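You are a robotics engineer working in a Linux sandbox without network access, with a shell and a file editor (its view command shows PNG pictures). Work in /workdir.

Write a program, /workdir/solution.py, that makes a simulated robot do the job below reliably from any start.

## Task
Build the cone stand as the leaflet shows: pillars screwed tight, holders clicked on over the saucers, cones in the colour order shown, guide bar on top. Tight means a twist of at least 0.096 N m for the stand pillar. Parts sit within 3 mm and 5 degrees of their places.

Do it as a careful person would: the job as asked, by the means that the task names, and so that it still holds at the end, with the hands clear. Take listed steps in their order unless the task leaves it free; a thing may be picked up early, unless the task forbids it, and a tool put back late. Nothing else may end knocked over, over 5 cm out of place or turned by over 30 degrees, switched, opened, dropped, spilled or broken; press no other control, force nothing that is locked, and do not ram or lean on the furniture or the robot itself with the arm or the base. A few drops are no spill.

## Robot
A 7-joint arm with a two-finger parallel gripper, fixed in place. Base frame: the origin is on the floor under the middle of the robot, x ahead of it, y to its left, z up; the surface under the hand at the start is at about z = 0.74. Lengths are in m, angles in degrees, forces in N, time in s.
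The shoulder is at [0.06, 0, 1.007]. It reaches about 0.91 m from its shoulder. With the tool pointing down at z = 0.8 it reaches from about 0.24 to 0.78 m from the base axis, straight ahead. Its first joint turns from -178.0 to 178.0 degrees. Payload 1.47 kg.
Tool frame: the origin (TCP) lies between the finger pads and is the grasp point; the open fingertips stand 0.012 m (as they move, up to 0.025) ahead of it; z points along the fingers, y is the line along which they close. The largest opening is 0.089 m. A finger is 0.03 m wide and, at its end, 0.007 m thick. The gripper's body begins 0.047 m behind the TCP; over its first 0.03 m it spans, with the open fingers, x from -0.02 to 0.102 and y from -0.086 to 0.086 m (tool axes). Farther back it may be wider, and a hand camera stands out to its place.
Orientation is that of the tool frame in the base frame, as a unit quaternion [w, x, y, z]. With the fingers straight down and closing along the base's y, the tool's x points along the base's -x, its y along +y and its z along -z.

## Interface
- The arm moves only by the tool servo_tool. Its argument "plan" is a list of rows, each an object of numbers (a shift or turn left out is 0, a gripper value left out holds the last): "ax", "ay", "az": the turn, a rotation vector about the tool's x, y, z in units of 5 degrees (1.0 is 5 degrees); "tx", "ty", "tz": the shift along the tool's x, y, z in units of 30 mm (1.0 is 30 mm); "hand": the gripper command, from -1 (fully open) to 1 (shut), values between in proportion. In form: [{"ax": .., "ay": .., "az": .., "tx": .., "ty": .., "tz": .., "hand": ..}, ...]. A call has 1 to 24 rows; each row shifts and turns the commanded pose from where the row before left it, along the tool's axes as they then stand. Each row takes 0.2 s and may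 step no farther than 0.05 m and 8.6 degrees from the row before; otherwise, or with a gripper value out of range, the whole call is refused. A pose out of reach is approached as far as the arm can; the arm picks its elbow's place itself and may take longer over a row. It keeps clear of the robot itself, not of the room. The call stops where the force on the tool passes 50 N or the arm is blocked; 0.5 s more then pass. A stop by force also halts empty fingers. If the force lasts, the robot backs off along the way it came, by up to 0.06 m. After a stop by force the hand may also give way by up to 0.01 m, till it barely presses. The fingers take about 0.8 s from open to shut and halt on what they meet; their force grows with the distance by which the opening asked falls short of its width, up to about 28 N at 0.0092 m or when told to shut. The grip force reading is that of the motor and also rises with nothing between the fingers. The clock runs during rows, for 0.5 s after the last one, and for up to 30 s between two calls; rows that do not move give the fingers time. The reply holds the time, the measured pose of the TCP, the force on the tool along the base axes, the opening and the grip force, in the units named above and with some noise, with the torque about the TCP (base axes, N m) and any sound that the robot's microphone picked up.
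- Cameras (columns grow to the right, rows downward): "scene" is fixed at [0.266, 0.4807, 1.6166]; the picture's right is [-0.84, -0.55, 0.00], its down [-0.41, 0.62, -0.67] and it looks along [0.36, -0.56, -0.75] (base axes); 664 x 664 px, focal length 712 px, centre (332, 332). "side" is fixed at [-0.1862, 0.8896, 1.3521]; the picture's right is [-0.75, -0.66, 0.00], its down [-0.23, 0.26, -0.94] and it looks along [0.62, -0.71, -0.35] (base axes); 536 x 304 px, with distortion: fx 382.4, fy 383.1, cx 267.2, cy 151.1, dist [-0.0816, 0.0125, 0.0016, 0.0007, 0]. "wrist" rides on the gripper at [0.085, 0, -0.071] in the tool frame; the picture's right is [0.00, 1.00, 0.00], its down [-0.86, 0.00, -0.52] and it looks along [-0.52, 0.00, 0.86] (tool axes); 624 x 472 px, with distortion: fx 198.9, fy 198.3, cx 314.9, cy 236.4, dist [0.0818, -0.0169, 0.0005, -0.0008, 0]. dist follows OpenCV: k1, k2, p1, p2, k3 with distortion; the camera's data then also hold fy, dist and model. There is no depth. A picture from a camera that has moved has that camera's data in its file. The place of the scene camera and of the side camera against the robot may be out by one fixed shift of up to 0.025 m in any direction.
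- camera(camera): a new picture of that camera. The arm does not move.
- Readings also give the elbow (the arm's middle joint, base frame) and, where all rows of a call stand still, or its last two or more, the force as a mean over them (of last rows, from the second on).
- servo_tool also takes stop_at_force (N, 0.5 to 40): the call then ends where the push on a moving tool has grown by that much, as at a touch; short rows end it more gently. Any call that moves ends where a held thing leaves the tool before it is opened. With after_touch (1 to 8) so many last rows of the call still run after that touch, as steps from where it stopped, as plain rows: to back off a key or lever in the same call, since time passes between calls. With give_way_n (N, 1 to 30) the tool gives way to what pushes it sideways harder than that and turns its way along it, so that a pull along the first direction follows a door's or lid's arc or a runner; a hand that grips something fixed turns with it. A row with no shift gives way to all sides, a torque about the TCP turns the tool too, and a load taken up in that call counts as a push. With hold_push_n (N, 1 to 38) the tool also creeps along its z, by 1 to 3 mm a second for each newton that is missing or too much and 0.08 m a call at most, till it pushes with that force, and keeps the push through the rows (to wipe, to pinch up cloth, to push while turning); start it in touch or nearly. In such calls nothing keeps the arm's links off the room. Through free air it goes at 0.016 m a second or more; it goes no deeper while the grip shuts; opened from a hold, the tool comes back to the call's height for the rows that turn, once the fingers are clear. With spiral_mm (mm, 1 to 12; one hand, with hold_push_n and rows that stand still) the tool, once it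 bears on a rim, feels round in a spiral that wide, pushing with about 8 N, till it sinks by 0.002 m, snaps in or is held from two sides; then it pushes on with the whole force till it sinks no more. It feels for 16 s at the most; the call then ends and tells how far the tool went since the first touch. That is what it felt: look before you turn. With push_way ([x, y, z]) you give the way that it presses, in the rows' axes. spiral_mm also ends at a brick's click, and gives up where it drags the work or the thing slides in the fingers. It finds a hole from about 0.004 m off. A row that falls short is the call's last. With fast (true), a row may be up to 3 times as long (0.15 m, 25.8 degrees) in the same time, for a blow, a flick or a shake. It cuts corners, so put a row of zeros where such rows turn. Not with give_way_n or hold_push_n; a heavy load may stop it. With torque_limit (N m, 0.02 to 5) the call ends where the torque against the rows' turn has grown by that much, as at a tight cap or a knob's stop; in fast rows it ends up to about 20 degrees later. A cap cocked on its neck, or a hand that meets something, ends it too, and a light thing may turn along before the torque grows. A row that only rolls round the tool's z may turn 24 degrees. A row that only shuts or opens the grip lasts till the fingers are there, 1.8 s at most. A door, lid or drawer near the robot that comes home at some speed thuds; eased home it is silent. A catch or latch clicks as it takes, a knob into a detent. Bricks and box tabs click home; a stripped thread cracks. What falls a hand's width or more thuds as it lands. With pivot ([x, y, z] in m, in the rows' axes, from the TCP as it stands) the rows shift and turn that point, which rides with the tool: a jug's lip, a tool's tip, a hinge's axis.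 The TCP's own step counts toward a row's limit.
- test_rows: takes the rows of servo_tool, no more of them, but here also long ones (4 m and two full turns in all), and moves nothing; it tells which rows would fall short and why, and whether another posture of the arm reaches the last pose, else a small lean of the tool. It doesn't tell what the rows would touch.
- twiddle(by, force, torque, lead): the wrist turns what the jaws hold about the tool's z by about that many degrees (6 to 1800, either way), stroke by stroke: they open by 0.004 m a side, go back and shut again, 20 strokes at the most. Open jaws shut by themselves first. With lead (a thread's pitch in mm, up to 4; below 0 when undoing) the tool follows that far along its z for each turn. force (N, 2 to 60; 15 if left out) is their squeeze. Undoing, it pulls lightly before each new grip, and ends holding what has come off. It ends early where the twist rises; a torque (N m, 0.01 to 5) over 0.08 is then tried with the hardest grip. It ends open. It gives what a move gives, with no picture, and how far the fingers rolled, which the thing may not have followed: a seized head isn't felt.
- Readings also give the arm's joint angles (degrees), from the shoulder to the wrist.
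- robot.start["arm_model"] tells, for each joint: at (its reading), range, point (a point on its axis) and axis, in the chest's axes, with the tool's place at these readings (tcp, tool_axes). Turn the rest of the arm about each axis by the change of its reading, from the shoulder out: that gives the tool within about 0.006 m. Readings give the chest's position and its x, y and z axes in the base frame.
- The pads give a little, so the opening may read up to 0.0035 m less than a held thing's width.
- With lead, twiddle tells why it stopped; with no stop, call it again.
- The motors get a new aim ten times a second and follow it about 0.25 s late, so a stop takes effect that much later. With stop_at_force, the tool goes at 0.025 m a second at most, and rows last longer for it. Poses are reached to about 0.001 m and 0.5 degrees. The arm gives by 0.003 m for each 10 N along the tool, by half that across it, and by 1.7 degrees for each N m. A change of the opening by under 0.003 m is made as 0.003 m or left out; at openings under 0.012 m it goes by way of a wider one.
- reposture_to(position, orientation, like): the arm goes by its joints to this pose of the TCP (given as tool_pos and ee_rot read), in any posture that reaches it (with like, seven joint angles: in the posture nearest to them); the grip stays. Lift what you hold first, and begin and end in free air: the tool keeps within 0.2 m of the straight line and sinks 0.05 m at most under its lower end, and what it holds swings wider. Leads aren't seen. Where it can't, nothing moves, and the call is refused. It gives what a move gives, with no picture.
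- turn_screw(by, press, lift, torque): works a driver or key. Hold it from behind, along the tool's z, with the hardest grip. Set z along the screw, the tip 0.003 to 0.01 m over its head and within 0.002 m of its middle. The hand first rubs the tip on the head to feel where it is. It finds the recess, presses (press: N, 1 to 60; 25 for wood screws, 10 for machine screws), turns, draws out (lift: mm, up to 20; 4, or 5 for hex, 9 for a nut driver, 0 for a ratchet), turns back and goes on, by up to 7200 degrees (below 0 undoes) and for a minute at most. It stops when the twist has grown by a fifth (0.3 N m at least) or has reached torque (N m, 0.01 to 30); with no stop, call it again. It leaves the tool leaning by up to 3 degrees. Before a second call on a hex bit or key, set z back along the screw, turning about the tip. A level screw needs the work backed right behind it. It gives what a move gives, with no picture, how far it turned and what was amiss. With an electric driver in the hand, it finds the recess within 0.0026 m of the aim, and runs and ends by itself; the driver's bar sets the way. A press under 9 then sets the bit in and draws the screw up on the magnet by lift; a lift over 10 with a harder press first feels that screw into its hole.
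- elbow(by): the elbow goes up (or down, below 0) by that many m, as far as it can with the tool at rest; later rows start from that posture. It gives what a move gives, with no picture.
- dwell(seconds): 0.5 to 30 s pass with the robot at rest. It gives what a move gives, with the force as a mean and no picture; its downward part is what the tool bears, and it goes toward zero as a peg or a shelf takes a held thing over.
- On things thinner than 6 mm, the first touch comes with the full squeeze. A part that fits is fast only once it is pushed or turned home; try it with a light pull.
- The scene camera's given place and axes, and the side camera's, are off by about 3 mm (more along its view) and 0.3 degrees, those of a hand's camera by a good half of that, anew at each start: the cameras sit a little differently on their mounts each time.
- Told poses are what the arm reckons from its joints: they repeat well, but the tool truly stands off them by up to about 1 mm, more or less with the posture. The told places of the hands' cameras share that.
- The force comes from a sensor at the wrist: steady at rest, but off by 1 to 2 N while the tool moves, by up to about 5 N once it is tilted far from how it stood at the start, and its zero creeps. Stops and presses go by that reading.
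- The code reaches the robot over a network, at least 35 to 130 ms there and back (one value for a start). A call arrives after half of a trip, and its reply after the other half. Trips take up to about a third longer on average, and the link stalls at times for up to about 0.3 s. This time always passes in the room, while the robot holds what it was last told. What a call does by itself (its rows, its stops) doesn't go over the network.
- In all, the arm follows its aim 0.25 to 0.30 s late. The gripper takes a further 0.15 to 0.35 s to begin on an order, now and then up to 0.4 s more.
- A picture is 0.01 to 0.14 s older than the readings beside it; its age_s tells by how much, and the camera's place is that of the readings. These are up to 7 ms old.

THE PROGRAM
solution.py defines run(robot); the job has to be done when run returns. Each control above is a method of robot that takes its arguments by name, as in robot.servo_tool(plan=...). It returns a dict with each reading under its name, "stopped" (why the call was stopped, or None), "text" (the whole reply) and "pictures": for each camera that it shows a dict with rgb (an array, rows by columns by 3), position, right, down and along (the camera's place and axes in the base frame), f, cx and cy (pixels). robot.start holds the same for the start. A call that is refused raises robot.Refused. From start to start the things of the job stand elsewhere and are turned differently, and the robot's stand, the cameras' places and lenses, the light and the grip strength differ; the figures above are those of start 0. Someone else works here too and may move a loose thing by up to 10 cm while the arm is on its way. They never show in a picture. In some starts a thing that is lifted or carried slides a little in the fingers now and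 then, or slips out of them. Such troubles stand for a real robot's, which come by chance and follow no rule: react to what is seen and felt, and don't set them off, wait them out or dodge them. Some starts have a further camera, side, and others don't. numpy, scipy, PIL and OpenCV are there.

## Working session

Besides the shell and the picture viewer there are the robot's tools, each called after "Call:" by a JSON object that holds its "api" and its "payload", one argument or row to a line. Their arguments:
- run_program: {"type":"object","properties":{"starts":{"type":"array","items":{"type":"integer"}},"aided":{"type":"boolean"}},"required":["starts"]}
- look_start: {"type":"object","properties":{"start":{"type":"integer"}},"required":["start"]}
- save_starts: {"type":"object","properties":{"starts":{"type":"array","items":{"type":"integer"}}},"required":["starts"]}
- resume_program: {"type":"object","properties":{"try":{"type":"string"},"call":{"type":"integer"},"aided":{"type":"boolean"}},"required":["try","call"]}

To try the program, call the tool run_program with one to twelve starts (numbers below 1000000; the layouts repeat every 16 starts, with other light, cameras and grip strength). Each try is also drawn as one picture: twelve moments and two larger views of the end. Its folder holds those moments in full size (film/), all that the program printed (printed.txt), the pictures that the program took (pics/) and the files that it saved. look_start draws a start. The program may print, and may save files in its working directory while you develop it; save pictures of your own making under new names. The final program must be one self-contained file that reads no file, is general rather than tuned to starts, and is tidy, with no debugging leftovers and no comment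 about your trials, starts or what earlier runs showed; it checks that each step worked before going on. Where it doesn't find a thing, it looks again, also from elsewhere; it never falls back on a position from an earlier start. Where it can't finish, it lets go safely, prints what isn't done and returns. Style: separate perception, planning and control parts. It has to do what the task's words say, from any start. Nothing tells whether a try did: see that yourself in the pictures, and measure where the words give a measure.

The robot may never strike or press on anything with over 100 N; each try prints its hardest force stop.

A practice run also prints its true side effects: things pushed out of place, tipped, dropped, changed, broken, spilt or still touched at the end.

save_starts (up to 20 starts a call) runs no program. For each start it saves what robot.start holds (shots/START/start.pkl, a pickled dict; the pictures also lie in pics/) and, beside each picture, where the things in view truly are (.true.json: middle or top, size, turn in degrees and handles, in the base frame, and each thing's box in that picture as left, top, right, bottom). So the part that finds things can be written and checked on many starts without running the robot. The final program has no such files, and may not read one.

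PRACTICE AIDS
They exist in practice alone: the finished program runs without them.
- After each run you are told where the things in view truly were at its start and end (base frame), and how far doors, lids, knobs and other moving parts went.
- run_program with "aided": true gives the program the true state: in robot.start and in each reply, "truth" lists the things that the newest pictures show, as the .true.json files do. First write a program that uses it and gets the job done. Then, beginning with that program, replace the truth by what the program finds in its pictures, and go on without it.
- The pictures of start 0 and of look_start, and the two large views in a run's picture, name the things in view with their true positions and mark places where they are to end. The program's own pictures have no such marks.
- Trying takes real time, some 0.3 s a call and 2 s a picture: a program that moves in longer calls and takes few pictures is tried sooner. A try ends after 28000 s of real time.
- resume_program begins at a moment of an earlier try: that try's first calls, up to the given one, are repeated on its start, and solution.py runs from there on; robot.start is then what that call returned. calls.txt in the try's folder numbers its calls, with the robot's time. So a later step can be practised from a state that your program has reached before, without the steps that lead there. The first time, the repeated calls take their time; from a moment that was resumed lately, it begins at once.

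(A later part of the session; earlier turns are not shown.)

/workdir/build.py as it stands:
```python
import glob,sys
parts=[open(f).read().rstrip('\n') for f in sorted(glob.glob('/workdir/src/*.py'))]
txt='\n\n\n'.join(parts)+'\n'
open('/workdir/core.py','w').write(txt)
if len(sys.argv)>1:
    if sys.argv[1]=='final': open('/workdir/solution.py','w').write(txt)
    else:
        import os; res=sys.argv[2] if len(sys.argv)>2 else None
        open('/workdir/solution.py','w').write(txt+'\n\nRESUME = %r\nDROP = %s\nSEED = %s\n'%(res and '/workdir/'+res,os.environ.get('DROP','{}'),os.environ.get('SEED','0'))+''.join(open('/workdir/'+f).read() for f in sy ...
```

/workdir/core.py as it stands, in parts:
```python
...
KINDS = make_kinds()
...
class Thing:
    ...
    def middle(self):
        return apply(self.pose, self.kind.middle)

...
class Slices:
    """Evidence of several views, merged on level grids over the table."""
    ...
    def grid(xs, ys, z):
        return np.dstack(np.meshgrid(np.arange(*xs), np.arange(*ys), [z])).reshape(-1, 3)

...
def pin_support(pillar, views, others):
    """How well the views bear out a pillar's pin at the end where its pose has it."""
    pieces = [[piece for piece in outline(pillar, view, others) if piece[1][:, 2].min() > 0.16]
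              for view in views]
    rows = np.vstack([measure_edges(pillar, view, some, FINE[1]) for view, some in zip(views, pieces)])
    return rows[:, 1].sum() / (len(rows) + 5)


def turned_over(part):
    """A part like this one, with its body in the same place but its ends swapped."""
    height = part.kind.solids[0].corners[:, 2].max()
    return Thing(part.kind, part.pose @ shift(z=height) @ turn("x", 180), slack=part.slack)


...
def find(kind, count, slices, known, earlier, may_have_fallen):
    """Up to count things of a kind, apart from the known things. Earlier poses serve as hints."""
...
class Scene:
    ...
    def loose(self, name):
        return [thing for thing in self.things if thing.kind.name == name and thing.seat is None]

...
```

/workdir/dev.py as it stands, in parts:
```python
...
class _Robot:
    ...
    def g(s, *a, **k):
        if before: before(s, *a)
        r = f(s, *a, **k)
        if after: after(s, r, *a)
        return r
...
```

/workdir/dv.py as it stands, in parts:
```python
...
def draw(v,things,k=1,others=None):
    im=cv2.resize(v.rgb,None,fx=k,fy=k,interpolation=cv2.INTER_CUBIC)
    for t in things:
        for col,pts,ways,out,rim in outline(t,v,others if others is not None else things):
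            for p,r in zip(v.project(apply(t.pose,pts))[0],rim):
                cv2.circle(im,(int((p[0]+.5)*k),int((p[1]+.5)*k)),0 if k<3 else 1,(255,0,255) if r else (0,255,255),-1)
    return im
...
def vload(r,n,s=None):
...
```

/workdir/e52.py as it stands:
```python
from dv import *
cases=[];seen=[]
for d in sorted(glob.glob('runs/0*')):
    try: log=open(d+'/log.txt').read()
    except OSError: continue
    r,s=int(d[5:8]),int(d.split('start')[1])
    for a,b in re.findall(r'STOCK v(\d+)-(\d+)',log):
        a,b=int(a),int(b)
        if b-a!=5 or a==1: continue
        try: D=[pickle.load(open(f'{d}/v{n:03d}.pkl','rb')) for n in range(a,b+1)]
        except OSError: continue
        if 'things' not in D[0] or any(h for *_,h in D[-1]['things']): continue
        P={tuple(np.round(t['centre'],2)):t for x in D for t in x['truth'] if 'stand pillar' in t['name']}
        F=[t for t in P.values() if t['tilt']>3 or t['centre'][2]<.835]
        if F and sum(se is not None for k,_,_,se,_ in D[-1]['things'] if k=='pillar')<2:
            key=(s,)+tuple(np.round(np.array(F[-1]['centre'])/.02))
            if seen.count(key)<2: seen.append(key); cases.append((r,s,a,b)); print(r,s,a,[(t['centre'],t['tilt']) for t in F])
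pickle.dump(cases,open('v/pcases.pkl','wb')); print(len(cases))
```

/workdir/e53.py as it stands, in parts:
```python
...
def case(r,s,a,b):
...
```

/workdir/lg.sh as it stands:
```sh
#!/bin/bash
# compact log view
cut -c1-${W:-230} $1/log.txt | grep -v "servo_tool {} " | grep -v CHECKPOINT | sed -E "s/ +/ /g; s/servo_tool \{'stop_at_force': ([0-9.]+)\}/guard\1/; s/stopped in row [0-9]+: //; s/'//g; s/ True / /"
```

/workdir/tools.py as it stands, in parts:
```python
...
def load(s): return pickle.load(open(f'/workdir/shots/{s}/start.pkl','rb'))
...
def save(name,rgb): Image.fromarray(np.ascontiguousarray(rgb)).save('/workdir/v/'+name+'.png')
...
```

Call:
{"api": "run_program", "payload": {
  "starts": [64,70,67,65,66,68],
  "aided": true
}}

```text
start 64: the program ran to its end; ended at 365 s after 92 calls; force stops 0; side effects: none; picture: runs/041_start64/film.png
truly, at the start (base frame, m): cone stand base middle [0.646, -0.101, 0.774], turned -96.0 degrees; cone saucer middle [0.468, 0.174, 0.754], turned -169.0 degrees; overlocker cone middle [0.711, 0.288, 0.799], turned -75.0 degrees; cone saucer middle [0.619, 0.17, 0.755], turned -109.0 degrees; overlocker cone middle [0.546, 0.261, 0.799], turned 91.0 degrees; cone saucer middle [0.712, 0.15, 0.755], turned 90.0 degrees; overlocker cone middle [0.617, 0.25, 0.799], turned 90.0 degrees; thread guide bar middle [0.617, -0.455, 0.761], turned 0.0 degrees; stand pillar middle [0.637, -0.385, 0.839], turned 90.0 degrees; stand pillar middle [0.717, -0.385, 0.839], turned 90.0 degrees; cone holder middle [0.554, -0.373, 0.764], turned -87.0 degrees; cone holder middle [0.489, -0.345, 0.764], turned -175.0 degrees; cone holder middle [0.538, -0.239, 0.755], turned 45.0 degrees; cone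 parts board middle [0.617, 0.2, 0.744], turned -90.0 degrees; cone stand leaflet middle [0.862, -0.089, 0.873], turned -90.0 degrees
truly, at the end (base frame, m): cone stand base middle [0.648, -0.097, 0.774], turned -98.0 degrees; cone saucer middle [0.468, 0.174, 0.754], turned -169.0 degrees; overlocker cone middle [0.711, 0.288, 0.799], turned -75.0 degrees; cone saucer middle [0.619, 0.17, 0.755], turned -109.0 degrees; overlocker cone middle [0.546, 0.261, 0.799], turned 91.0 degrees; cone saucer middle [0.712, 0.15, 0.755], turned 90.0 degrees; overlocker cone middle [0.617, 0.25, 0.799], turned 90.0 degrees; thread guide bar middle [0.617, -0.455, 0.761], turned 0.0 degrees; stand pillar middle [0.669, 0.029, 0.846], turned 172.0 degrees; stand pillar middle [0.636, -0.225, 0.846], turned 73.0 degrees; cone holder middle [0.554, -0.373, 0.764], turned -87.0 degrees; cone holder middle [0.489, -0.345, 0.764], turned -175.0 degrees; cone holder middle [0.538, -0.239, 0.755], turned 45.0 degrees; pillar parts board middle [0.617, -0.38, 0.749], turned -90.0 degrees; cone stand leaflet middle [0.862, -0.089, 0.873], turned -90.0 degrees
RuntimeError: stopped as asked at saucer
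end 92 {'pillar': 1}

start 70: the program ran to its end; ended at 353 s after 85 calls; force stops 0; side effects: none; picture: runs/041_start70/film.png
truly, at the start (base frame, m): cone stand base middle [0.568, 0.001, 0.774], turned 161.0 degrees; cone saucer middle [0.521, 0.269, 0.755], turned 107.0 degrees; overlocker cone middle [0.76, 0.417, 0.799], turned 159.0 degrees; cone saucer middle [0.617, 0.3, 0.755], turned 90.0 degrees; overlocker cone middle [0.389, 0.374, 0.763], turned -91.0 degrees; cone saucer middle [0.712, 0.3, 0.755], turned 90.0 degrees; overlocker cone middle [0.587, 0.433, 0.799], turned 72.0 degrees; thread guide bar middle [0.624, -0.298, 0.761], turned 1.0 degrees; stand pillar middle [0.643, -0.228, 0.839], turned 91.0 degrees; stand pillar middle [0.723, -0.227, 0.839], turned 91.0 degrees; cone holder middle [0.563, -0.237, 0.764], turned -124.0 degrees; cone holder middle [0.588, -0.168, 0.764], turned 3.0 degrees; cone holder middle [0.688, -0.174, 0.764], turned 90.0 degrees; pillar parts board middle [0.623, -0.223, 0.749], turned -89.0 degrees
truly, at the end (base frame, m): cone stand base middle [0.568, 0.001, 0.774], turned 161.0 degrees; cone saucer middle [0.521, 0.269, 0.755], turned 107.0 degrees; overlocker cone middle [0.76, 0.417, 0.799], turned 159.0 degrees; cone saucer middle [0.617, 0.3, 0.755], turned 90.0 degrees; overlocker cone middle [0.389, 0.374, 0.763], turned -91.0 degrees; cone saucer middle [0.712, 0.3, 0.755], turned 90.0 degrees; overlocker cone middle [0.587, 0.433, 0.799], turned 72.0 degrees; thread guide bar middle [0.624, -0.298, 0.761], turned 1.0 degrees; stand pillar middle [0.687, -0.046, 0.846], turned 93.0 degrees; stand pillar middle [0.446, 0.039, 0.846], turned 107.0 degrees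; cone holder middle [0.566, -0.239, 0.764], turned -61.0 degrees; cone holder middle [0.588, -0.171, 0.764], turned -60.0 degrees; cone holder middle [0.686, -0.174, 0.764], turned 140.0 degrees; pillar parts board middle [0.623, -0.223, 0.749], turned -89.0 degrees; cone parts board middle [0.617, 0.35, 0.744], turned -90.0 degrees; cone stand leaflet middle [0.866, 0.07, 0.873], turned -89.0 degrees
RuntimeError: stopped as asked at saucer
end 85 {}

start 67: the program ran to its end; ended at 373 s after 94 calls; force stops 0; side effects: none; picture: runs/041_start67/film.png
truly, at the start (base frame, m): cone stand base middle [0.679, 0.024, 0.774], turned -94.0 degrees; cone saucer middle [0.519, 0.264, 0.755], turned -175.0 degrees; overlocker cone middle [0.83, 0.318, 0.763], turned 65.0 degrees; cone saucer middle [0.603, 0.25, 0.755], turned 87.0 degrees; overlocker cone middle [0.497, 0.404, 0.799], turned 131.0 degrees; cone saucer middle [0.697, 0.245, 0.755], turned 87.0 degrees; overlocker cone middle [0.647, 0.324, 0.799], turned -15.0 degrees; thread guide bar middle [0.617, -0.355, 0.761], turned 0.0 degrees; stand pillar middle [0.637, -0.285, 0.839], turned 90.0 degrees; stand pillar middle [0.717, -0.285, 0.839], turned 90.0 degrees; cone holder middle [0.7, -0.194, 0.764], turned -30.0 degrees; cone holder middle [0.54, -0.1, 0.755], turned -159.0 degrees; cone holder middle [0.63, -0.182, 0.764], turned 35.0 degrees; pillar parts board middle [0.617, -0.28, 0.749], turned -90.0 degrees
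truly, at the end (base frame, m): cone stand base middle [0.679, 0.024, 0.774], turned -94.0 degrees; cone saucer middle [0.519, 0.264, 0.755], turned -175.0 degrees; overlocker cone middle [0.83, 0.318, 0.763], turned 65.0 degrees; cone saucer middle [0.603, 0.25, 0.755], turned 87.0 degrees; overlocker cone middle [0.497, 0.404, 0.799], turned 131.0 degrees; cone saucer middle [0.697, 0.245, 0.755], turned 87.0 degrees; overlocker cone middle [0.647, 0.324, 0.799], turned -15.0 degrees; thread guide bar middle [0.617, -0.355, 0.761], turned 0.0 degrees; stand pillar middle [0.693, 0.152, 0.846], turned 166.0 degrees; stand pillar middle [0.675, -0.104, 0.846], turned 92.0 degrees; cone holder middle [0.698, -0.196, 0.764], turned -93.0 degrees; cone holder middle [0.54, -0.1, 0.755], turned -159.0 degrees; cone holder middle [0.631, -0.184, 0.764], turned -27.0 degrees; cone stand leaflet middle [0.862, 0.01, 0.873], turned -90.0 degrees; pillar parts board middle [0.617, -0.28, 0.749], turned -90.0 degrees
RuntimeError: stopped as asked at saucer
end 94 {}

start 65: the program ran to its end; ended at 802 s after 450 calls; force stops 0; side effects: stand pillar0 is still touched; picture: runs/041_start65/film.png
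truly, at the start (base frame, m): cone stand base middle [0.625, -0.085, 0.774], turned 91.0 degrees; cone saucer middle [0.469, 0.21, 0.755], turned -62.0 degrees; overlocker cone middle [0.704, 0.279, 0.799], turned 50.0 degrees; cone saucer middle [0.575, 0.147, 0.755], turned 91.0 degrees; overlocker cone middle [0.413, 0.362, 0.763], turned 43.0 degrees; cone saucer middle [0.69, 0.146, 0.755], turned -60.0 degrees; overlocker cone middle [0.555, 0.254, 0.799], turned 173.0 degrees; thread guide bar middle [0.617, -0.455, 0.761], turned 0.0 degrees; stand pillar middle [0.637, -0.385, 0.839], turned 90.0 degrees; stand pillar middle [0.717, -0.385, 0.839], turned 90.0 degrees; cone holder middle [0.67, -0.328, 0.764], turned -124.0 degrees; cone holder middle [0.517, -0.242, 0.755], turned 60.0 degrees; cone holder middle [0.564, -0.367, 0.764], turned 120.0 degrees
truly, at the end (base frame, m): cone stand base middle [0.625, -0.085, 0.774], turned 91.0 degrees; cone saucer middle [0.469, 0.21, 0.755], turned -62.0 degrees; overlocker cone middle [0.704, 0.279, 0.799], turned 50.0 degrees; cone saucer middle [0.575, 0.147, 0.755], turned 91.0 degrees; overlocker cone middle [0.413, 0.362, 0.763], turned 43.0 degrees; cone saucer middle [0.69, 0.146, 0.755], turned -60.0 degrees; overlocker cone middle [0.555, 0.254, 0.799], turned 173.0 degrees; thread guide bar middle [0.617, -0.455, 0.761], turned 0.0 degrees; stand pillar middle [0.62, -0.213, 0.855], turned -134.0 degrees; stand pillar middle [0.705, -0.262, 0.762], turned 58.0 degrees; cone holder middle [0.673, -0.33, 0.764], turned -62.0 degrees; cone holder middle [0.517, -0.26, 0.755], turned 69.0 degrees; cone holder middle [0.563, -0.368, 0.764], turned 169.0 degrees; pillar parts board middle [0.617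, -0.38, 0.749], turned -90.0 degrees; cone stand leaflet middle [0.863, -0.089, 0.873], turned -90.0 degrees
73 T the part is held back
97 T the pillar could not be fastened
122 T the pillar is not where it was
140 T the pillar is not where it was
164 T the pillar is not where it was
275 T the pillar did not go on
366 T the pillar did not go on
424 T the pillar did not go on
450 T the pillar did not go on
RuntimeError: stuck
end 450 {'pillar': 2}

start 66: the program ran to its end; ended at 415 s after 103 calls; force stops 0; side effects: none; picture: runs/041_start66/film.png
truly, at the start (base frame, m): cone stand base middle [0.55, 0.011, 0.774], turned 8.0 degrees; cone saucer middle [0.509, 0.161, 0.755], turned -123.0 degrees; overlocker cone middle [0.773, 0.397, 0.763], turned 115.0 degrees; cone saucer middle [0.603, 0.212, 0.755], turned -102.0 degrees; overlocker cone middle [0.514, 0.333, 0.799], turned 38.0 degrees; cone saucer middle [0.694, 0.191, 0.755], turned 91.0 degrees; overlocker cone middle [0.608, 0.337, 0.799], turned 41.0 degrees; thread guide bar middle [0.617, -0.405, 0.761], turned 0.0 degrees; stand pillar middle [0.637, -0.335, 0.839], turned 90.0 degrees; stand pillar middle [0.717, -0.335, 0.839], turned 90.0 degrees; cone holder middle [0.686, -0.174, 0.755], turned 92.0 degrees; cone holder middle [0.519, -0.351, 0.764], turned -143.0 degrees; cone holder middle [0.656, -0.292, 0.764], turned -98.0 degrees; cone parts board middle [0.598, 0.239, 0.744], turned -89.0 degrees
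truly, at the end (base frame, m): cone stand base middle [0.55, 0.012, 0.774], turned 7.0 degrees; cone saucer middle [0.509, 0.161, 0.755], turned -123.0 degrees; overlocker cone middle [0.773, 0.397, 0.763], turned 115.0 degrees; cone saucer middle [0.603, 0.212, 0.755], turned -102.0 degrees; overlocker cone middle [0.514, 0.333, 0.799], turned 38.0 degrees; cone saucer middle [0.694, 0.191, 0.755], turned 91.0 degrees; overlocker cone middle [0.608, 0.337, 0.799], turned 41.0 degrees; thread guide bar middle [0.617, -0.405, 0.761], turned 0.0 degrees; stand pillar middle [0.422, 0.0, 0.846], turned 142.0 degrees; stand pillar middle [0.676, 0.033, 0.846], turned 103.0 degrees; cone holder middle [0.686, -0.174, 0.755], turned 92.0 degrees; cone holder middle [0.519, -0.351, 0.764], turned -143.0 degrees; cone holder middle [0.656, -0.292, 0.764], turned -98.0 degrees; cone stand leaflet middle [0.862, -0.039, 0.873], turned -90.0 degrees; cone parts board middle [0.598, 0.239, 0.744], turned -89.0 degrees; pillar parts board middle [0.617, -0.33, 0.749], turned -90.0 degrees
35 T the part is held back
RuntimeError: stopped as asked at saucer
end 103 {'pillar': 1}

start 68: the program ran to its end; ended at 455 s after 107 calls; force stops 0; side effects: none; picture: runs/041_start68/film.png
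truly, at the start (base frame, m): cone stand base middle [0.671, 0.009, 0.774], turned -85.0 degrees; cone saucer middle [0.506, 0.195, 0.754], turned -98.0 degrees; overlocker cone middle [0.744, 0.378, 0.799], turned 120.0 degrees; cone saucer middle [0.617, 0.25, 0.755], turned 90.0 degrees; overlocker cone middle [0.389, 0.284, 0.763], turned 94.0 degrees; cone saucer middle [0.712, 0.25, 0.755], turned 90.0 degrees; overlocker cone middle [0.623, 0.386, 0.799], turned -103.0 degrees; thread guide bar middle [0.617, -0.355, 0.761], turned 0.0 degrees; stand pillar middle [0.637, -0.285, 0.839], turned 90.0 degrees; stand pillar middle [0.717, -0.285, 0.839], turned 90.0 degrees; cone holder middle [0.507, -0.144, 0.755], turned -16.0 degrees; cone holder middle [0.588, -0.286, 0.764], turned -51.0 degrees; cone holder middle [0.677, -0.223, 0.764], turned 28.0 degrees; cone parts board middle [0.617, 0.3, 0.744], turned -90.0 degrees
truly, at the end (base frame, m): cone stand base middle [0.669, 0.01, 0.774], turned -85.0 degrees; cone saucer middle [0.506, 0.195, 0.754], turned -98.0 degrees; overlocker cone middle [0.744, 0.378, 0.799], turned 120.0 degrees; cone saucer middle [0.617, 0.25, 0.755], turned 90.0 degrees; overlocker cone middle [0.389, 0.284, 0.763], turned 94.0 degrees; cone saucer middle [0.712, 0.25, 0.755], turned 90.0 degrees; overlocker cone middle [0.623, 0.386, 0.799], turned -103.0 degrees; thread guide bar middle [0.617, -0.355, 0.761], turned 0.0 degrees; stand pillar middle [0.664, 0.138, 0.846], turned 156.0 degrees; stand pillar middle [0.685, -0.118, 0.846], turned 67.0 degrees; cone holder middle [0.507, -0.144, 0.755], turned -16.0 degrees; cone holder middle [0.586, -0.287, 0.764], turned -113.0 degrees; cone holder middle [0.678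, -0.224, 0.764], turned -21.0 degrees; cone stand leaflet middle [0.862, 0.011, 0.873], turned -90.0 degrees; pillar parts board middle [0.617, -0.28, 0.749], turned -90.0 degrees
41 T the part is held back
81 T the part is held back
RuntimeError: stopped as asked at saucer
end 107 {'pillar': 2}
```

```bash
cd /workdir && W=175 ./lg.sh runs/041_start65 | awk '!/guard|lowered/ || /^ (7[0-9]|8[0-9]|9[0-9]) /' | sed -n 2,110p; for s in 66 68; do echo == $s; W=170 ./lg.sh runs/041_start$s | grep -B5 -A4 "held back"; done
```

```text
 13 23.5 STOCK v1-6 missing [] base 0.37
 19 49.9 STOCK v1-9 missing [] base 0.57
 19 49.9 PICK pillar [ 0.638 -0.384 0.839] mount cost 0.0 lean 0 w 0.017
 23 75.4 v10 refine pillar m0.43 err [ 0.8 0.6 -0. ] tilt 0/0
 25 76.5 v11 refine pillar m0.43 err [ 0.7 0.6 -0. ] tilt 0/0
 29 84.3 v12 held s0.30 pillar m0.37 err [1. 0.1 0.5] tilt 0/0 <- [0.9 0.1 0.5] tilt 0/0
 31 88.3 v13 held s0.36 pillar m0.43 err [ 0.5 0.5 -0.1] tilt 0/0 <- [ 0.5 0.4 -0.1] tilt 0/0
 31 88.3 v13 track base m0.56 err [ 0. 0.8 -0.1] tilt 0/0 yaw 0.0
 32 88.3 DROPPED pillar [0.6213, -0.2121, 0.9375]
 34 92.6 TROUBLE the pillar has slipped
 48 115.5 STOCK v14-19 missing [] base 0.56
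 48 115.5 pillar m0.33 err [0.7 0.7 0. ] tilt 0/0 [ 0.718 -0.384 0.839]
 48 115.5 pillar m0.46 err [ 0.4 -0.2 0.6] tilt 97/97 [ 0.52 -0.216 0.759]
 48 115.5 PICK pillar [ 0.718 -0.384 0.839] mount cost 1.6 lean 20 w 0.017
 51 137.4 v20 refine pillar m0.40 err [0.4 0.8 0. ] tilt 0/0
 53 139.0 v21 refine pillar m0.39 err [0.4 1. 0. ] tilt 0/0
 57 147.1 v22 held s0.31 pillar m0.40 err [0.4 0.9 0.3] tilt 0/0 <- [0.4 0.8 0.3] tilt 0/0
 59 151.3 v23 held s0.30 pillar m0.34 err [0.5 0.8 0.1] tilt 0/0 <- [0.4 0.7 0.1] tilt 0/0
 59 151.3 v23 track base m0.55 err [ 0.1 0.4 -0.1] tilt 0/0 yaw 0.2
 63 155.9 v24 held s0.29 pillar m0.33 err [ 0.7 0.9 -0.1] tilt 0/0 <- [ 0.7 0.9 -0.1] tilt 0/0
 63 155.9 v24 track base m0.63 err [ 0.1 0.6 -0.1] tilt 0/0 yaw 0.2
 66 158.2 DROPPED pillar [0.6226, -0.2178, 0.9253]
 67 160.8 TROUBLE a move was stopped: test drop
 70 165.4 v25 held s0.24 pillar m0.24 err [-0.5 1.2 16.1] tilt 0/0 <- [-0.5 1.3 16.1] tilt 0/0
 70 165.4 v25 track base m0.63 err [ 0.3 0.4 -0.1] tilt 0/0 yaw 0.2
 71 168.3 guard4.0 [0.6222, -0.2125, 0.9216] F [-3.7, 0.7, -0.2] w 0.0173 J2 15 J3 -10 J7 -14 TOUCH
 71 168.3 lowered, left 4.4 mm, xy off [-1.2 0.4]
 72 169.5 guard5.0 [0.6242, -0.2135, 0.9252] F [0.6, -0.6, 2.5] w 0.0173 J2 15 J3 -10 J7 -15 TOUCH
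 73 170.9 guard4.0 [0.6244, -0.2135, 0.9252] F [-0.2, 0.0, 0.4] w 0.0173 J2 15 J3 -10 J7 -15 TOUCH
 73 170.9 lowered, left 3.6 mm, xy off [ 2.2 -1. ]
 73 170.9 TROUBLE the part is held back
 87 194.2 STOCK v26-31 missing [] base 0.63
 87 194.2 pillar m0.43 err [0.3 0.1 0.4] tilt 97/97 [ 0.52 -0.216 0.758]
 87 194.2 MISSED stand pillar [0.704, -0.263, 0.762] 93
 91 217.9 v32 track base m0.44 err [0.1 0.2 0. ] tilt 0/0 yaw 0.4
 92 222.7 guard4.0 [0.6242, -0.2125, 0.9059] F [-0.1, -0.1, 0.1] w 0.0403 J2 29 J3 -8 J7 -2 
 92 222.7 lowered, left -0.1 mm, xy off [0.9 0.3]
 93 225.4 twiddle {by: 1800, force: 15, torque: 0.13, lead: 1.25} [0.6242, -0.2125, 0.9061] F [0.0, 0.0, 0.0] w 0.0 J2 29 J3 -8 J7 -2 fingers rolled: 0.0 | stro
 94 227.6 twiddle {by: 1800, force: 15, torque: 0.13, lead: 1.25} [0.6242, -0.2125, 0.9061] F [-0.2, -0.3, 0.1] w 0.0 J2 29 J3 -8 J7 -2 fingers rolled: 0.0 | st
 95 229.7 twiddle {by: 1800, force: 15, torque: 0.13, lead: 1.25} [0.6242, -0.2125, 0.9061] F [0.0, -0.3, 0.2] w 0.0 J2 29 J3 -8 J7 -2 fingers rolled: 0.0 | str
 96 231.8 twiddle {by: 1800, force: 15, torque: 0.13, lead: 1.25} [0.6242, -0.2125, 0.9061] F [-0.2, -0.1, 0.1] w 0.0 J2 29 J3 -8 J7 -2 fingers rolled: 0.0 | st
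 97 234.0 twiddle {by: 1800, force: 15, torque: 0.13, lead: 1.25} [0.6242, -0.2125, 0.9061] F [0.1, -0.2, 0.1] w 0.0 J2 29 J3 -8 J7 -2 fingers rolled: 0.0 | str
 97 234.0 TROUBLE the pillar could not be fastened
 110 255.5 STOCK v33-38 missing [] base 0.44
 110 255.5 pillar m0.49 err [ 0.4 -0.1 0.3] tilt 97/97 [ 0.52 -0.216 0.758]
 110 255.5 pillar m0.31 err [ 4.9 -2.1 -0.2] tilt 93/93 [ 0.709 -0.265 0.762]
 110 255.5 PICK pillar [ 0.52 -0.216 0.758] mount cost 2.5 lean 47 w 0.018
 113 280.6 v39 refine pillar m0.41 err [0.1 0.2 0.3] tilt 97/97
 115 282.4 v40 refine pillar m0.28 err [-0.6 4.1 0.3] tilt 97/97
 115 282.4 ends [np.float64(0.17), np.float64(0.0)]
 115 282.4 PICK pillar [ 0.534 -0.21 0.76 ] mount cost 1.3 lean 33 w 0.018
 117 288.9 reposture_to {} [0.4428, -0.1715, 1.0606] F [0.0, -0.2, 0.3] w 0.0379 J2 -12 J3 0 J7 0 
 120 292.4 v41 refine pillar m0.18 err [13.7 5.4 2.2] tilt 82/97
 122 294.3 v42 refine False pillar m0.18 err [13.7 5.4 2.2] tilt 82/97
 122 294.3 TROUBLE the pillar is not where it was
 135 316.6 STOCK v43-48 missing [] base 0.44
 135 316.6 pillar m0.42 err [0.8 0.4 0.1] tilt 93/93 [ 0.705 -0.263 0.762]
 135 316.6 pillar m0.46 err [ 0.6 -0.5 0.6] tilt 97/97 [ 0.521 -0.216 0.759]
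 135 316.6 PICK pillar [ 0.521 -0.216 0.759] mount cost 2.5 lean 48 w 0.018
 138 340.1 v49 refine pillar m0.18 err [ 0.4 -0.6 0.6] tilt 97/97
 140 341.9 v50 refine False pillar m0.18 err [ 0.4 -0.6 0.6] tilt 97/97
 140 341.9 TROUBLE the pillar is not where it was
 153 365.4 STOCK v51-56 missing [] base 0.44
 153 365.4 pillar m0.53 err [0.8 0.8 0.5] tilt 93/93 [ 0.705 -0.262 0.762]
 153 365.4 pillar m0.43 err [ 0.3 -0.6 0.7] tilt 97/97 [ 0.52 -0.217 0.759]
 153 365.4 PICK pillar [ 0.52 -0.217 0.759] mount cost 2.4 lean 47 w 0.018
 157 391.9 v57 refine pillar m0.28 err [ 0.5 -0.3 0.7] tilt 97/97
 159 393.8 v58 refine pillar m0.24 err [-0.4 -2.9 0.9] tilt 97/97
 159 393.8 ends [np.float64(0.14), np.float64(0.0)]
 159 393.8 PICK pillar [ 0.534 -0.217 0.761] mount cost 1.2 lean 33 w 0.018
 162 399.4 v59 refine pillar m0.19 err [14.3 -1.5 2.6] tilt 83/97
 164 401.4 v60 refine False pillar m0.19 err [14.3 -1.5 2.6] tilt 83/97
 164 401.4 TROUBLE the pillar is not where it was
 177 424.3 STOCK v61-66 missing [] base 0.44
 177 424.3 pillar m0.51 err [0.6 0.4 0.2] tilt 93/93 [ 0.705 -0.263 0.762]
 177 424.3 pillar m0.33 err [15.2 0.4 1.4] tilt 83/97 [ 0.535 -0.216 0.759]
 177 424.3 MISSED stand pillar [0.52, -0.216, 0.758] 97
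 177 424.3 PICK pillar [ 0.535 -0.216 0.759] mount cost 1.3 lean 33 w 0.018
 180 449.8 v67 refine pillar m0.11 err [15.3 -0.4 1.7] tilt 83/97
 182 451.6 v68 refine pillar m0.18 err [15.8 5.9 1.8] tilt 83/97
 182 451.6 ends False [np.float64(0.14), np.float64(0.0)]
 187 460.7 v69 held s0.32 pillar m0.33 err [16.6 2.8 0.7] tilt 81/97 <- [17. 2.6 2.5] tilt 83/97
 190 467.1 v70 held s0.28 pillar m0.27 err [ 1.7 1.8 16.7] tilt 0/179 <- [ 1.7 1.9 16.7] tilt 0/179
 190 467.1 v70 track base m0.58 err [-0.5 0.2 -0. ] tilt 0/0 yaw 0.4
 193 471.3 v71 held s0.21 pillar m0.19 err [ 2.6 1.6 -0.6] tilt 0/178 <- [ 2.6 1.8 -0.6] tilt 0/178
 193 471.3 v71 track base m0.59 err [-0.4 0.3 -0. ] tilt 0/0 yaw 0.4
 275 562.8 TROUBLE the pillar did not go on
 278 567.2 v72 held s0.22 pillar m0.27 err [ 1.9 1.6 -0.1] tilt 5/175 <- [ 3.1 2.3 -0.5] tilt 0/175
 278 567.2 v72 track base m0.58 err [-0.6 0. -0.1] tilt 0/0 yaw 0.4
 283 572.7 v73 held s0.22 pillar m0.26 err [ 6.1 4.5 -2.9] tilt 2/180 <- [1.6 1.8 0.8] tilt 0/180
 283 572.7 v73 track base m0.63 err [-0.6 0.3 -0.1] tilt 0/0 yaw 0.4
 366 658.0 TROUBLE the pillar did not go on
 369 664.1 v74 held s0.22 pillar m0.25 err [ 6.4 5.1 -4.4] tilt 0/178 <- [ 6.3 5.1 -4.4] tilt 0/178
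 373 668.8 v75 held s0.22 pillar m0.25 err [ 6.3 4.5 -3.8] tilt 0/179 <- [ 6.3 4.5 -3.8] tilt 0/179
 388 696.2 STOCK v76-81 missing [] base 0.63
 388 696.2 pillar m0.49 err [0.1 0.4 0.6] tilt 90/90 [ 0.494 -0.009 0.749]
 388 696.2 pillar m0.40 err [0.5 0.2 0.3] tilt 93/93 [ 0.705 -0.263 0.762]
 388 696.2 PICK pillar [ 0.494 -0.009 0.749] mount cost 1.4 lean 40 w 0.018
 390 720.8 reposture_to {} [0.44, -0.1779, 1.06] F [-0.3, 0.1, 0.3] w 0.0377 J2 -12 J3 0 J7 -0 
 394 727.8 v82 refine pillar m0.55 err [-0.4 -0.2 0.6] tilt 90/90
 396 729.6 v83 refine pillar m0.27 err [-0.3 -0.1 0.7] tilt 90/90
 396 729.6 ends False [np.float64(0.36), np.float64(0.0)]
 400 737.8 v84 held s0.36 pillar m0.42 err [ 0.2 -0.4 -1.4] tilt 89/90 <- [ 0.1 -0.3 -0.3] tilt 90/90
 403 746.5 v85 held s0.38 pillar m0.45 err [1.5 1. 0.4] tilt 0/1 <- [1.4 1. 0.3] tilt 0/1
 403 746.5 v85 track base m0.61 err [-0.6 0.2 -0. ] tilt 0/0 yaw 0.4
 405 749.5 v86 held s0.35 pillar m0.42 err [0.9 1.6 0.9] tilt 1/1 <- [0.9 1.6 0.8] tilt 1/1
 405 749.5 v86 track base m0.65 err [-0.5 0.4 -0.1] tilt 0/0 yaw 0.4
 424 771.3 TROUBLE the pillar did not go on
 427 775.6 v87 held s0.38 pillar m0.43 err [2.2 2.1 0.8] tilt 1/1 <- [1.8 1.7 0.6] tilt 0/1
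== 66
 33 95.4 guard4.0 [0.422, -0.0014, 0.9357] F [-0.2, -0.8, 0.3] w 0.0166 J2 -26 J3 -44 J7 24 
 33 95.4 lowered, left 16.9 mm, xy off [-0.4 0.2]
 34 96.5 guard5.0 [0.4219, -0.0014, 0.9357] F [-0.7, -0.3, 0.2] w 0.0166 J2 -26 J3 -44 J7 24 TOUCH
 35 97.3 guard4.0 [0.4221, -0.0014, 0.9357] F [-0.6, -0.2, 0.1] w 0.0166 J2 -26 J3 -44 J7 24 
 35 97.3 lowered, left 0.0 mm, xy off [0.1 0. ]
 35 97.3 TROUBLE the part is held back
 39 104.2 reposture_to {} [0.4798, -0.0017, 1.06] F [-0.4, 0.0, 0.2] w 0.0365 J2 -12 J3 -0 J7 -0 
 51 124.0 STOCK v14-19 missing [] base 0.50
 51 124.0 pillar m0.35 err [-0.3 0.1 0. ] tilt 0/0 [ 0.717 -0.335 0.839]
 55 149.4 v20 track base m0.54 err [-0.4 -0.3 -0. ] tilt 0/0 yaw -0.4
== 68
 38 101.5 v14 held s0.29 pillar m0.30 err [ 0.7 0.7 11.9] tilt 0/0 <- [ 0.6 0.7 12.1] tilt 0/0
 38 101.5 v14 track base m0.42 err [ 0.6 1. -0.1] tilt 0/0 yaw -0.7
 40 104.0 guard5.0 [0.6669, 0.1382, 0.919] F [-0.8, -0.1, -0.6] w 0.0171 J2 34 J3 -20 J7 -13 TOUCH
 41 104.8 guard4.0 [0.6678, 0.138, 0.9188] F [-1.4, -0.6, -0.2] w 0.0171 J2 34 J3 -20 J7 -14 
 41 104.8 lowered, left 0.2 mm, xy off [0.4 0.1]
 41 104.8 TROUBLE the part is held back
 55 129.6 STOCK v15-20 missing [] base 0.42
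 55 129.6 pillar m0.37 err [0.7 0.6 0. ] tilt 0/0 [ 0.718 -0.284 0.839]
 59 156.1 v21 track base m0.42 err [ 0.9 1.7 -0.1] tilt 0/0 yaw -0.3
 62 162.6 guard4.0 [0.6654, 0.1395, 0.9062] F [0.2, -0.2, -0.1] w 0.0403 J2 34 J3 -20 J7 -7 
--
 78 290.4 DROPPED pillar [0.686, -0.1172, 0.9445]
 79 295.4 TROUBLE a move was stopped: test drop
 80 296.6 guard5.0 [0.6863, -0.1172, 0.9448] F [0.6, -0.3, 0.1] w 0.0168 J2 28 J3 -7 J7 -2 TOUCH
 81 297.4 guard4.0 [0.6862, -0.1173, 0.9444] F [0.7, 0.1, 0.1] w 0.0168 J2 28 J3 -7 J7 -2 
 81 297.4 lowered, left -0.1 mm, xy off [ 0.2 -0.1]
 81 297.4 TROUBLE the part is held back
 95 322.0 STOCK v26-31 missing [] base 0.43
 99 337.3 v32 track base m0.39 err [ 1.3 -0.5 -0. ] tilt 0/0 yaw -0.2
 103 344.7 guard4.0 [0.6852, -0.1176, 0.9068] F [-0.1, -0.1, 0.2] w 0.0403 J2 36 J3 -9 J7 -3 
 103 344.7 lowered, left 0.8 mm, xy off [-0.7 0. ]
```

```bash
cd /workdir && cat > e57.py <<'E'
from dv import *
ims=[]
for n in (39,40,49,50,57,58):
    v,sc,d=vload(41,n,65); p=min(sc.loose('pillar'),key=lambda t:t.middle[0]); ims.append(draw(v,[p],1,sc.things)[:400,100:500])
save('a',grid(ims,3))
E
timeout 100 python e57.py; W=150 ./lg.sh runs/041_start65 | awk '$1>=405' | grep -v "guard5" | head -50
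```

```text
 405 749.5 v86 held s0.35 pillar m0.42 err [0.9 1.6 0.9] tilt 1/1 <- [0.9 1.6 0.8] tilt 1/1
 405 749.5 v86 track base m0.65 err [-0.5 0.4 -0.1] tilt 0/0 yaw 0.4
 408 753.4 guard4.0 [0.609, -0.2326, 0.883] F [-0.5, -0.3, -0.2] w 0.0197 J2 28 J3 -2 J7 -121 TOUCH
 408 753.4 lowered, left 20.5 mm, xy off [-0.4 -0.1]
 413 758.5 guard4.0 [0.607, -0.2291, 0.883] F [-0.3, -0.1, -0.3] w 0.0197 J2 28 J3 -1 J7 -122 TOUCH
 413 758.5 lowered, left 20.5 mm, xy off [0.5 0.7]
 418 763.7 guard4.0 [0.6084, -0.2295, 0.8831] F [-0.4, 0.2, 0.2] w 0.0197 J2 28 J3 -1 J7 -121 TOUCH
 418 763.7 lowered, left 20.6 mm, xy off [0.3 0.3]
 421 767.2 guard4.0 [0.6079, -0.2276, 0.883] F [-0.5, -0.2, -0.2] w 0.0197 J2 28 J3 -1 J7 -121 TOUCH
 421 767.2 lowered, left 20.5 mm, xy off [0.6 0.8]
 424 771.3 guard4.0 [0.6056, -0.2284, 0.875] F [0.0, 0.0, -0.2] w 0.0197 J2 28 J3 -1 J7 -122 TOUCH
 424 771.3 lowered, left 12.5 mm, xy off [-0.1 -0. ]
 424 771.3 TROUBLE the pillar did not go on
 427 775.6 v87 held s0.38 pillar m0.43 err [2.2 2.1 0.8] tilt 1/1 <- [1.8 1.7 0.6] tilt 0/1
 427 775.6 v87 track base m0.61 err [-0.5 0.3 -0.1] tilt 0/0 yaw 0.4
 428 778.6 guard4.0 [0.607, -0.2301, 0.8831] F [-1.2, 0.6, 0.7] w 0.0197 J2 28 J3 -1 J7 -121 
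 428 778.6 lowered, left 0.7 mm, xy off [ 1. -0.]
 431 780.3 v88 held s0.35 pillar m0.40 err [1.6 2. 0.6] tilt 0/1 <- [1.6 2. 0.6] tilt 0/1
 431 780.3 v88 track base m0.63 err [-0.5 0.3 -0.1] tilt 0/0 yaw 0.4
 436 785.9 guard4.0 [0.6089, -0.2322, 0.8829] F [-0.3, -0.1, -0.3] w 0.0197 J2 29 J3 -1 J7 -122 TOUCH
 436 785.9 lowered, left 20.5 mm, xy off [-0.1 0.6]
 439 789.3 guard4.0 [0.6065, -0.2302, 0.8832] F [-0.9, 0.0, 0.0] w 0.0197 J2 28 J3 -1 J7 -122 TOUCH
 439 789.3 lowered, left 20.8 mm, xy off [ 0.4 -0.2]
 442 793.0 guard4.0 [0.6077, -0.2302, 0.8831] F [-0.7, 0.2, -0.1] w 0.0197 J2 28 J3 -1 J7 -122 TOUCH
 442 793.0 lowered, left 20.7 mm, xy off [ 0. -0.2]
 447 798.1 guard4.0 [0.6072, -0.2276, 0.8831] F [-0.6, 0.0, -0.1] w 0.0197 J2 28 J3 -1 J7 -122 TOUCH
 447 798.1 lowered, left 20.7 mm, xy off [0.3 1. ]
 450 802.2 guard4.0 [0.6054, -0.2285, 0.8747] F [-0.5, -0.1, -0.3] w 0.0197 J2 28 J3 -0 J7 -123 TOUCH
 450 802.2 lowered, left 12.3 mm, xy off [0.1 0.1]
 450 802.2 TROUBLE the pillar did not go on
Traceback (most recent call last):
 File "solution.py", line 2650, in run
 try: _run(robot)
 ~~~~^^^^^^^
 File "solution.py", line 2530, in run
 builder.build()
 ~~~~~~~~~~~~~^^
 File "solution.py", line 2513, in build
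 self.advance(self.open_steps()[0])
 ~~~~~~~~~~~~^^^^^^^^^^^^^^^^^^^^^^
 File "solution.py", line 2587, in g
 r = f(s, *a, **k)
 File "solution.py", line 2496, in advance
 File "solution.py", line 2317, in mount
 raise Trouble(f"the {part.kind.name} did not go on")
 ~~~~~~~^^^^^^^^^^^^^^^^^^^^^^^^^^^^^^^^^^^^^^^
 File "solution.py", line 2627, in _ti
 if len(_TS) > 6 and len(set(_TS[-7:])) < 3 and not any(drop in x or slipped in x for x in _TS[-7:]): raise RuntimeError(stuck)
 ^^^^^^^^^^^^^^^^^^^^^^^^^^^
```

View /workdir/v/a.png

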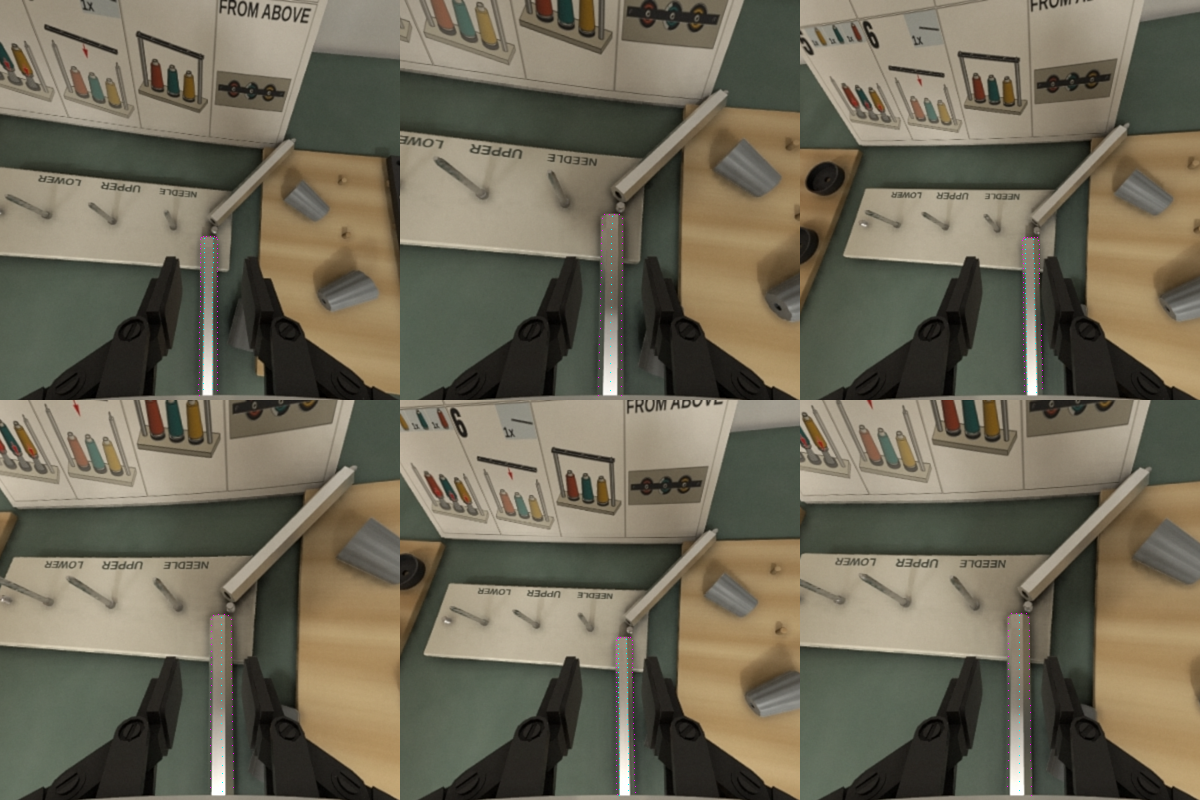

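```bash
cd /workdir && python e52.py > /dev/null && cat > e58.py <<'E'
from e53 import *
C=pickle.load(open('v/pcases.pkl','rb')); part=int(sys.argv[1]); out=[]
for i in list(range(len(C)))[part::2]:
    if i in (1,8,24,25,43,13,36,38): continue
    vs,sc,T,known,earlier,count=case(*C[i])
    for f in find(KINDS['pillar'],count,Slices(vs),known,earlier,True):
        if f.attitude=='lying': out.append((i,f.pose,f.slack,min(T,key=lambda t:np.linalg.norm(f.middle-t['centre']))['centre']))
    pickle.dump(out,open(f'v/pf{part}.pkl','wb'))
E
(timeout 570 python e58.py 0 > a.log 2>&1 &  timeout 570 python e58.py 1 > b.log 2>&1; wait); cat a.log b.log; cat > e59.py <<'E'
from e53 import *
C=pickle.load(open('v/pcases.pkl','rb')); F=sorted(pickle.load(open('v/pf0.pkl','rb'))+pickle.load(open('v/pf1.pkl','rb')),key=lambda x:x[0]); o=[]
for i,P,sl,c in F:
    vs,sc,T,known,earlier,count=case(*C[i]); f=Thing(KINDS['pillar'],P,slack=sl); g=turned_over(f); wrong=np.linalg.norm(g.middle-c)<np.linalg.norm(f.middle-c)
    t,w=(g,f) if wrong else (f,g)
    o.append('%d%s %.2f/%.2f (%.0f)'%(i,'W' if wrong else '',pin_support(t,vs,known),pin_support(w,vs,known),1000*np.linalg.norm(t.middle-c)))
print(' | '.join(o))
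E
timeout 300 python e59.py
```

```text
0 0.33/0.15 (1) | 2 0.13/0.14 (1) | 3 0.00/0.16 (1) | 4 0.00/0.13 (2) | 5W 0.31/0.04 (1) | 5 0.24/0.09 (1) | 6 0.43/0.13 (1) | 7 0.45/0.13 (1) | 9 0.41/0.20 (2) | 10 0.45/0.11 (3) | 11 0.41/0.19 (2) | 12W 0.42/0.17 (1) | 14 0.42/0.15 (2) | 15 0.45/0.14 (2) | 16 0.46/0.15 (1) | 17 0.46/0.15 (1) | 18 0.44/0.13 (1) | 19 0.49/0.15 (1) | 20 0.00/0.14 (2) | 21 0.33/0.14 (2) | 22 0.40/0.08 (1) | 23 0.36/0.17 (0) | 26 0.32/0.21 (1) | 27 0.39/0.20 (1) | 28 0.41/0.20 (1) | 29 0.35/0.19 (1) | 30 0.40/0.17 (1) | 31 0.45/0.16 (1) | 32 0.20/0.14 (1) | 33 0.24/0.15 (1) | 34 0.46/0.16 (1) | 35 0.52/0.11 (1) | 37 0.50/0.12 (1) | 37 0.36/0.00 (10) | 39W 0.41/0.10 (1) | 40W 0.37/0.14 (1) | 41W 0.33/0.10 (1) | 42 0.39/0.16 (2) | 44 0.43/0.23 (1) | 45 0.53/0.15 (1) | 46 0.47/0.14 (0) | 46 0.50/0.17 (1)
```

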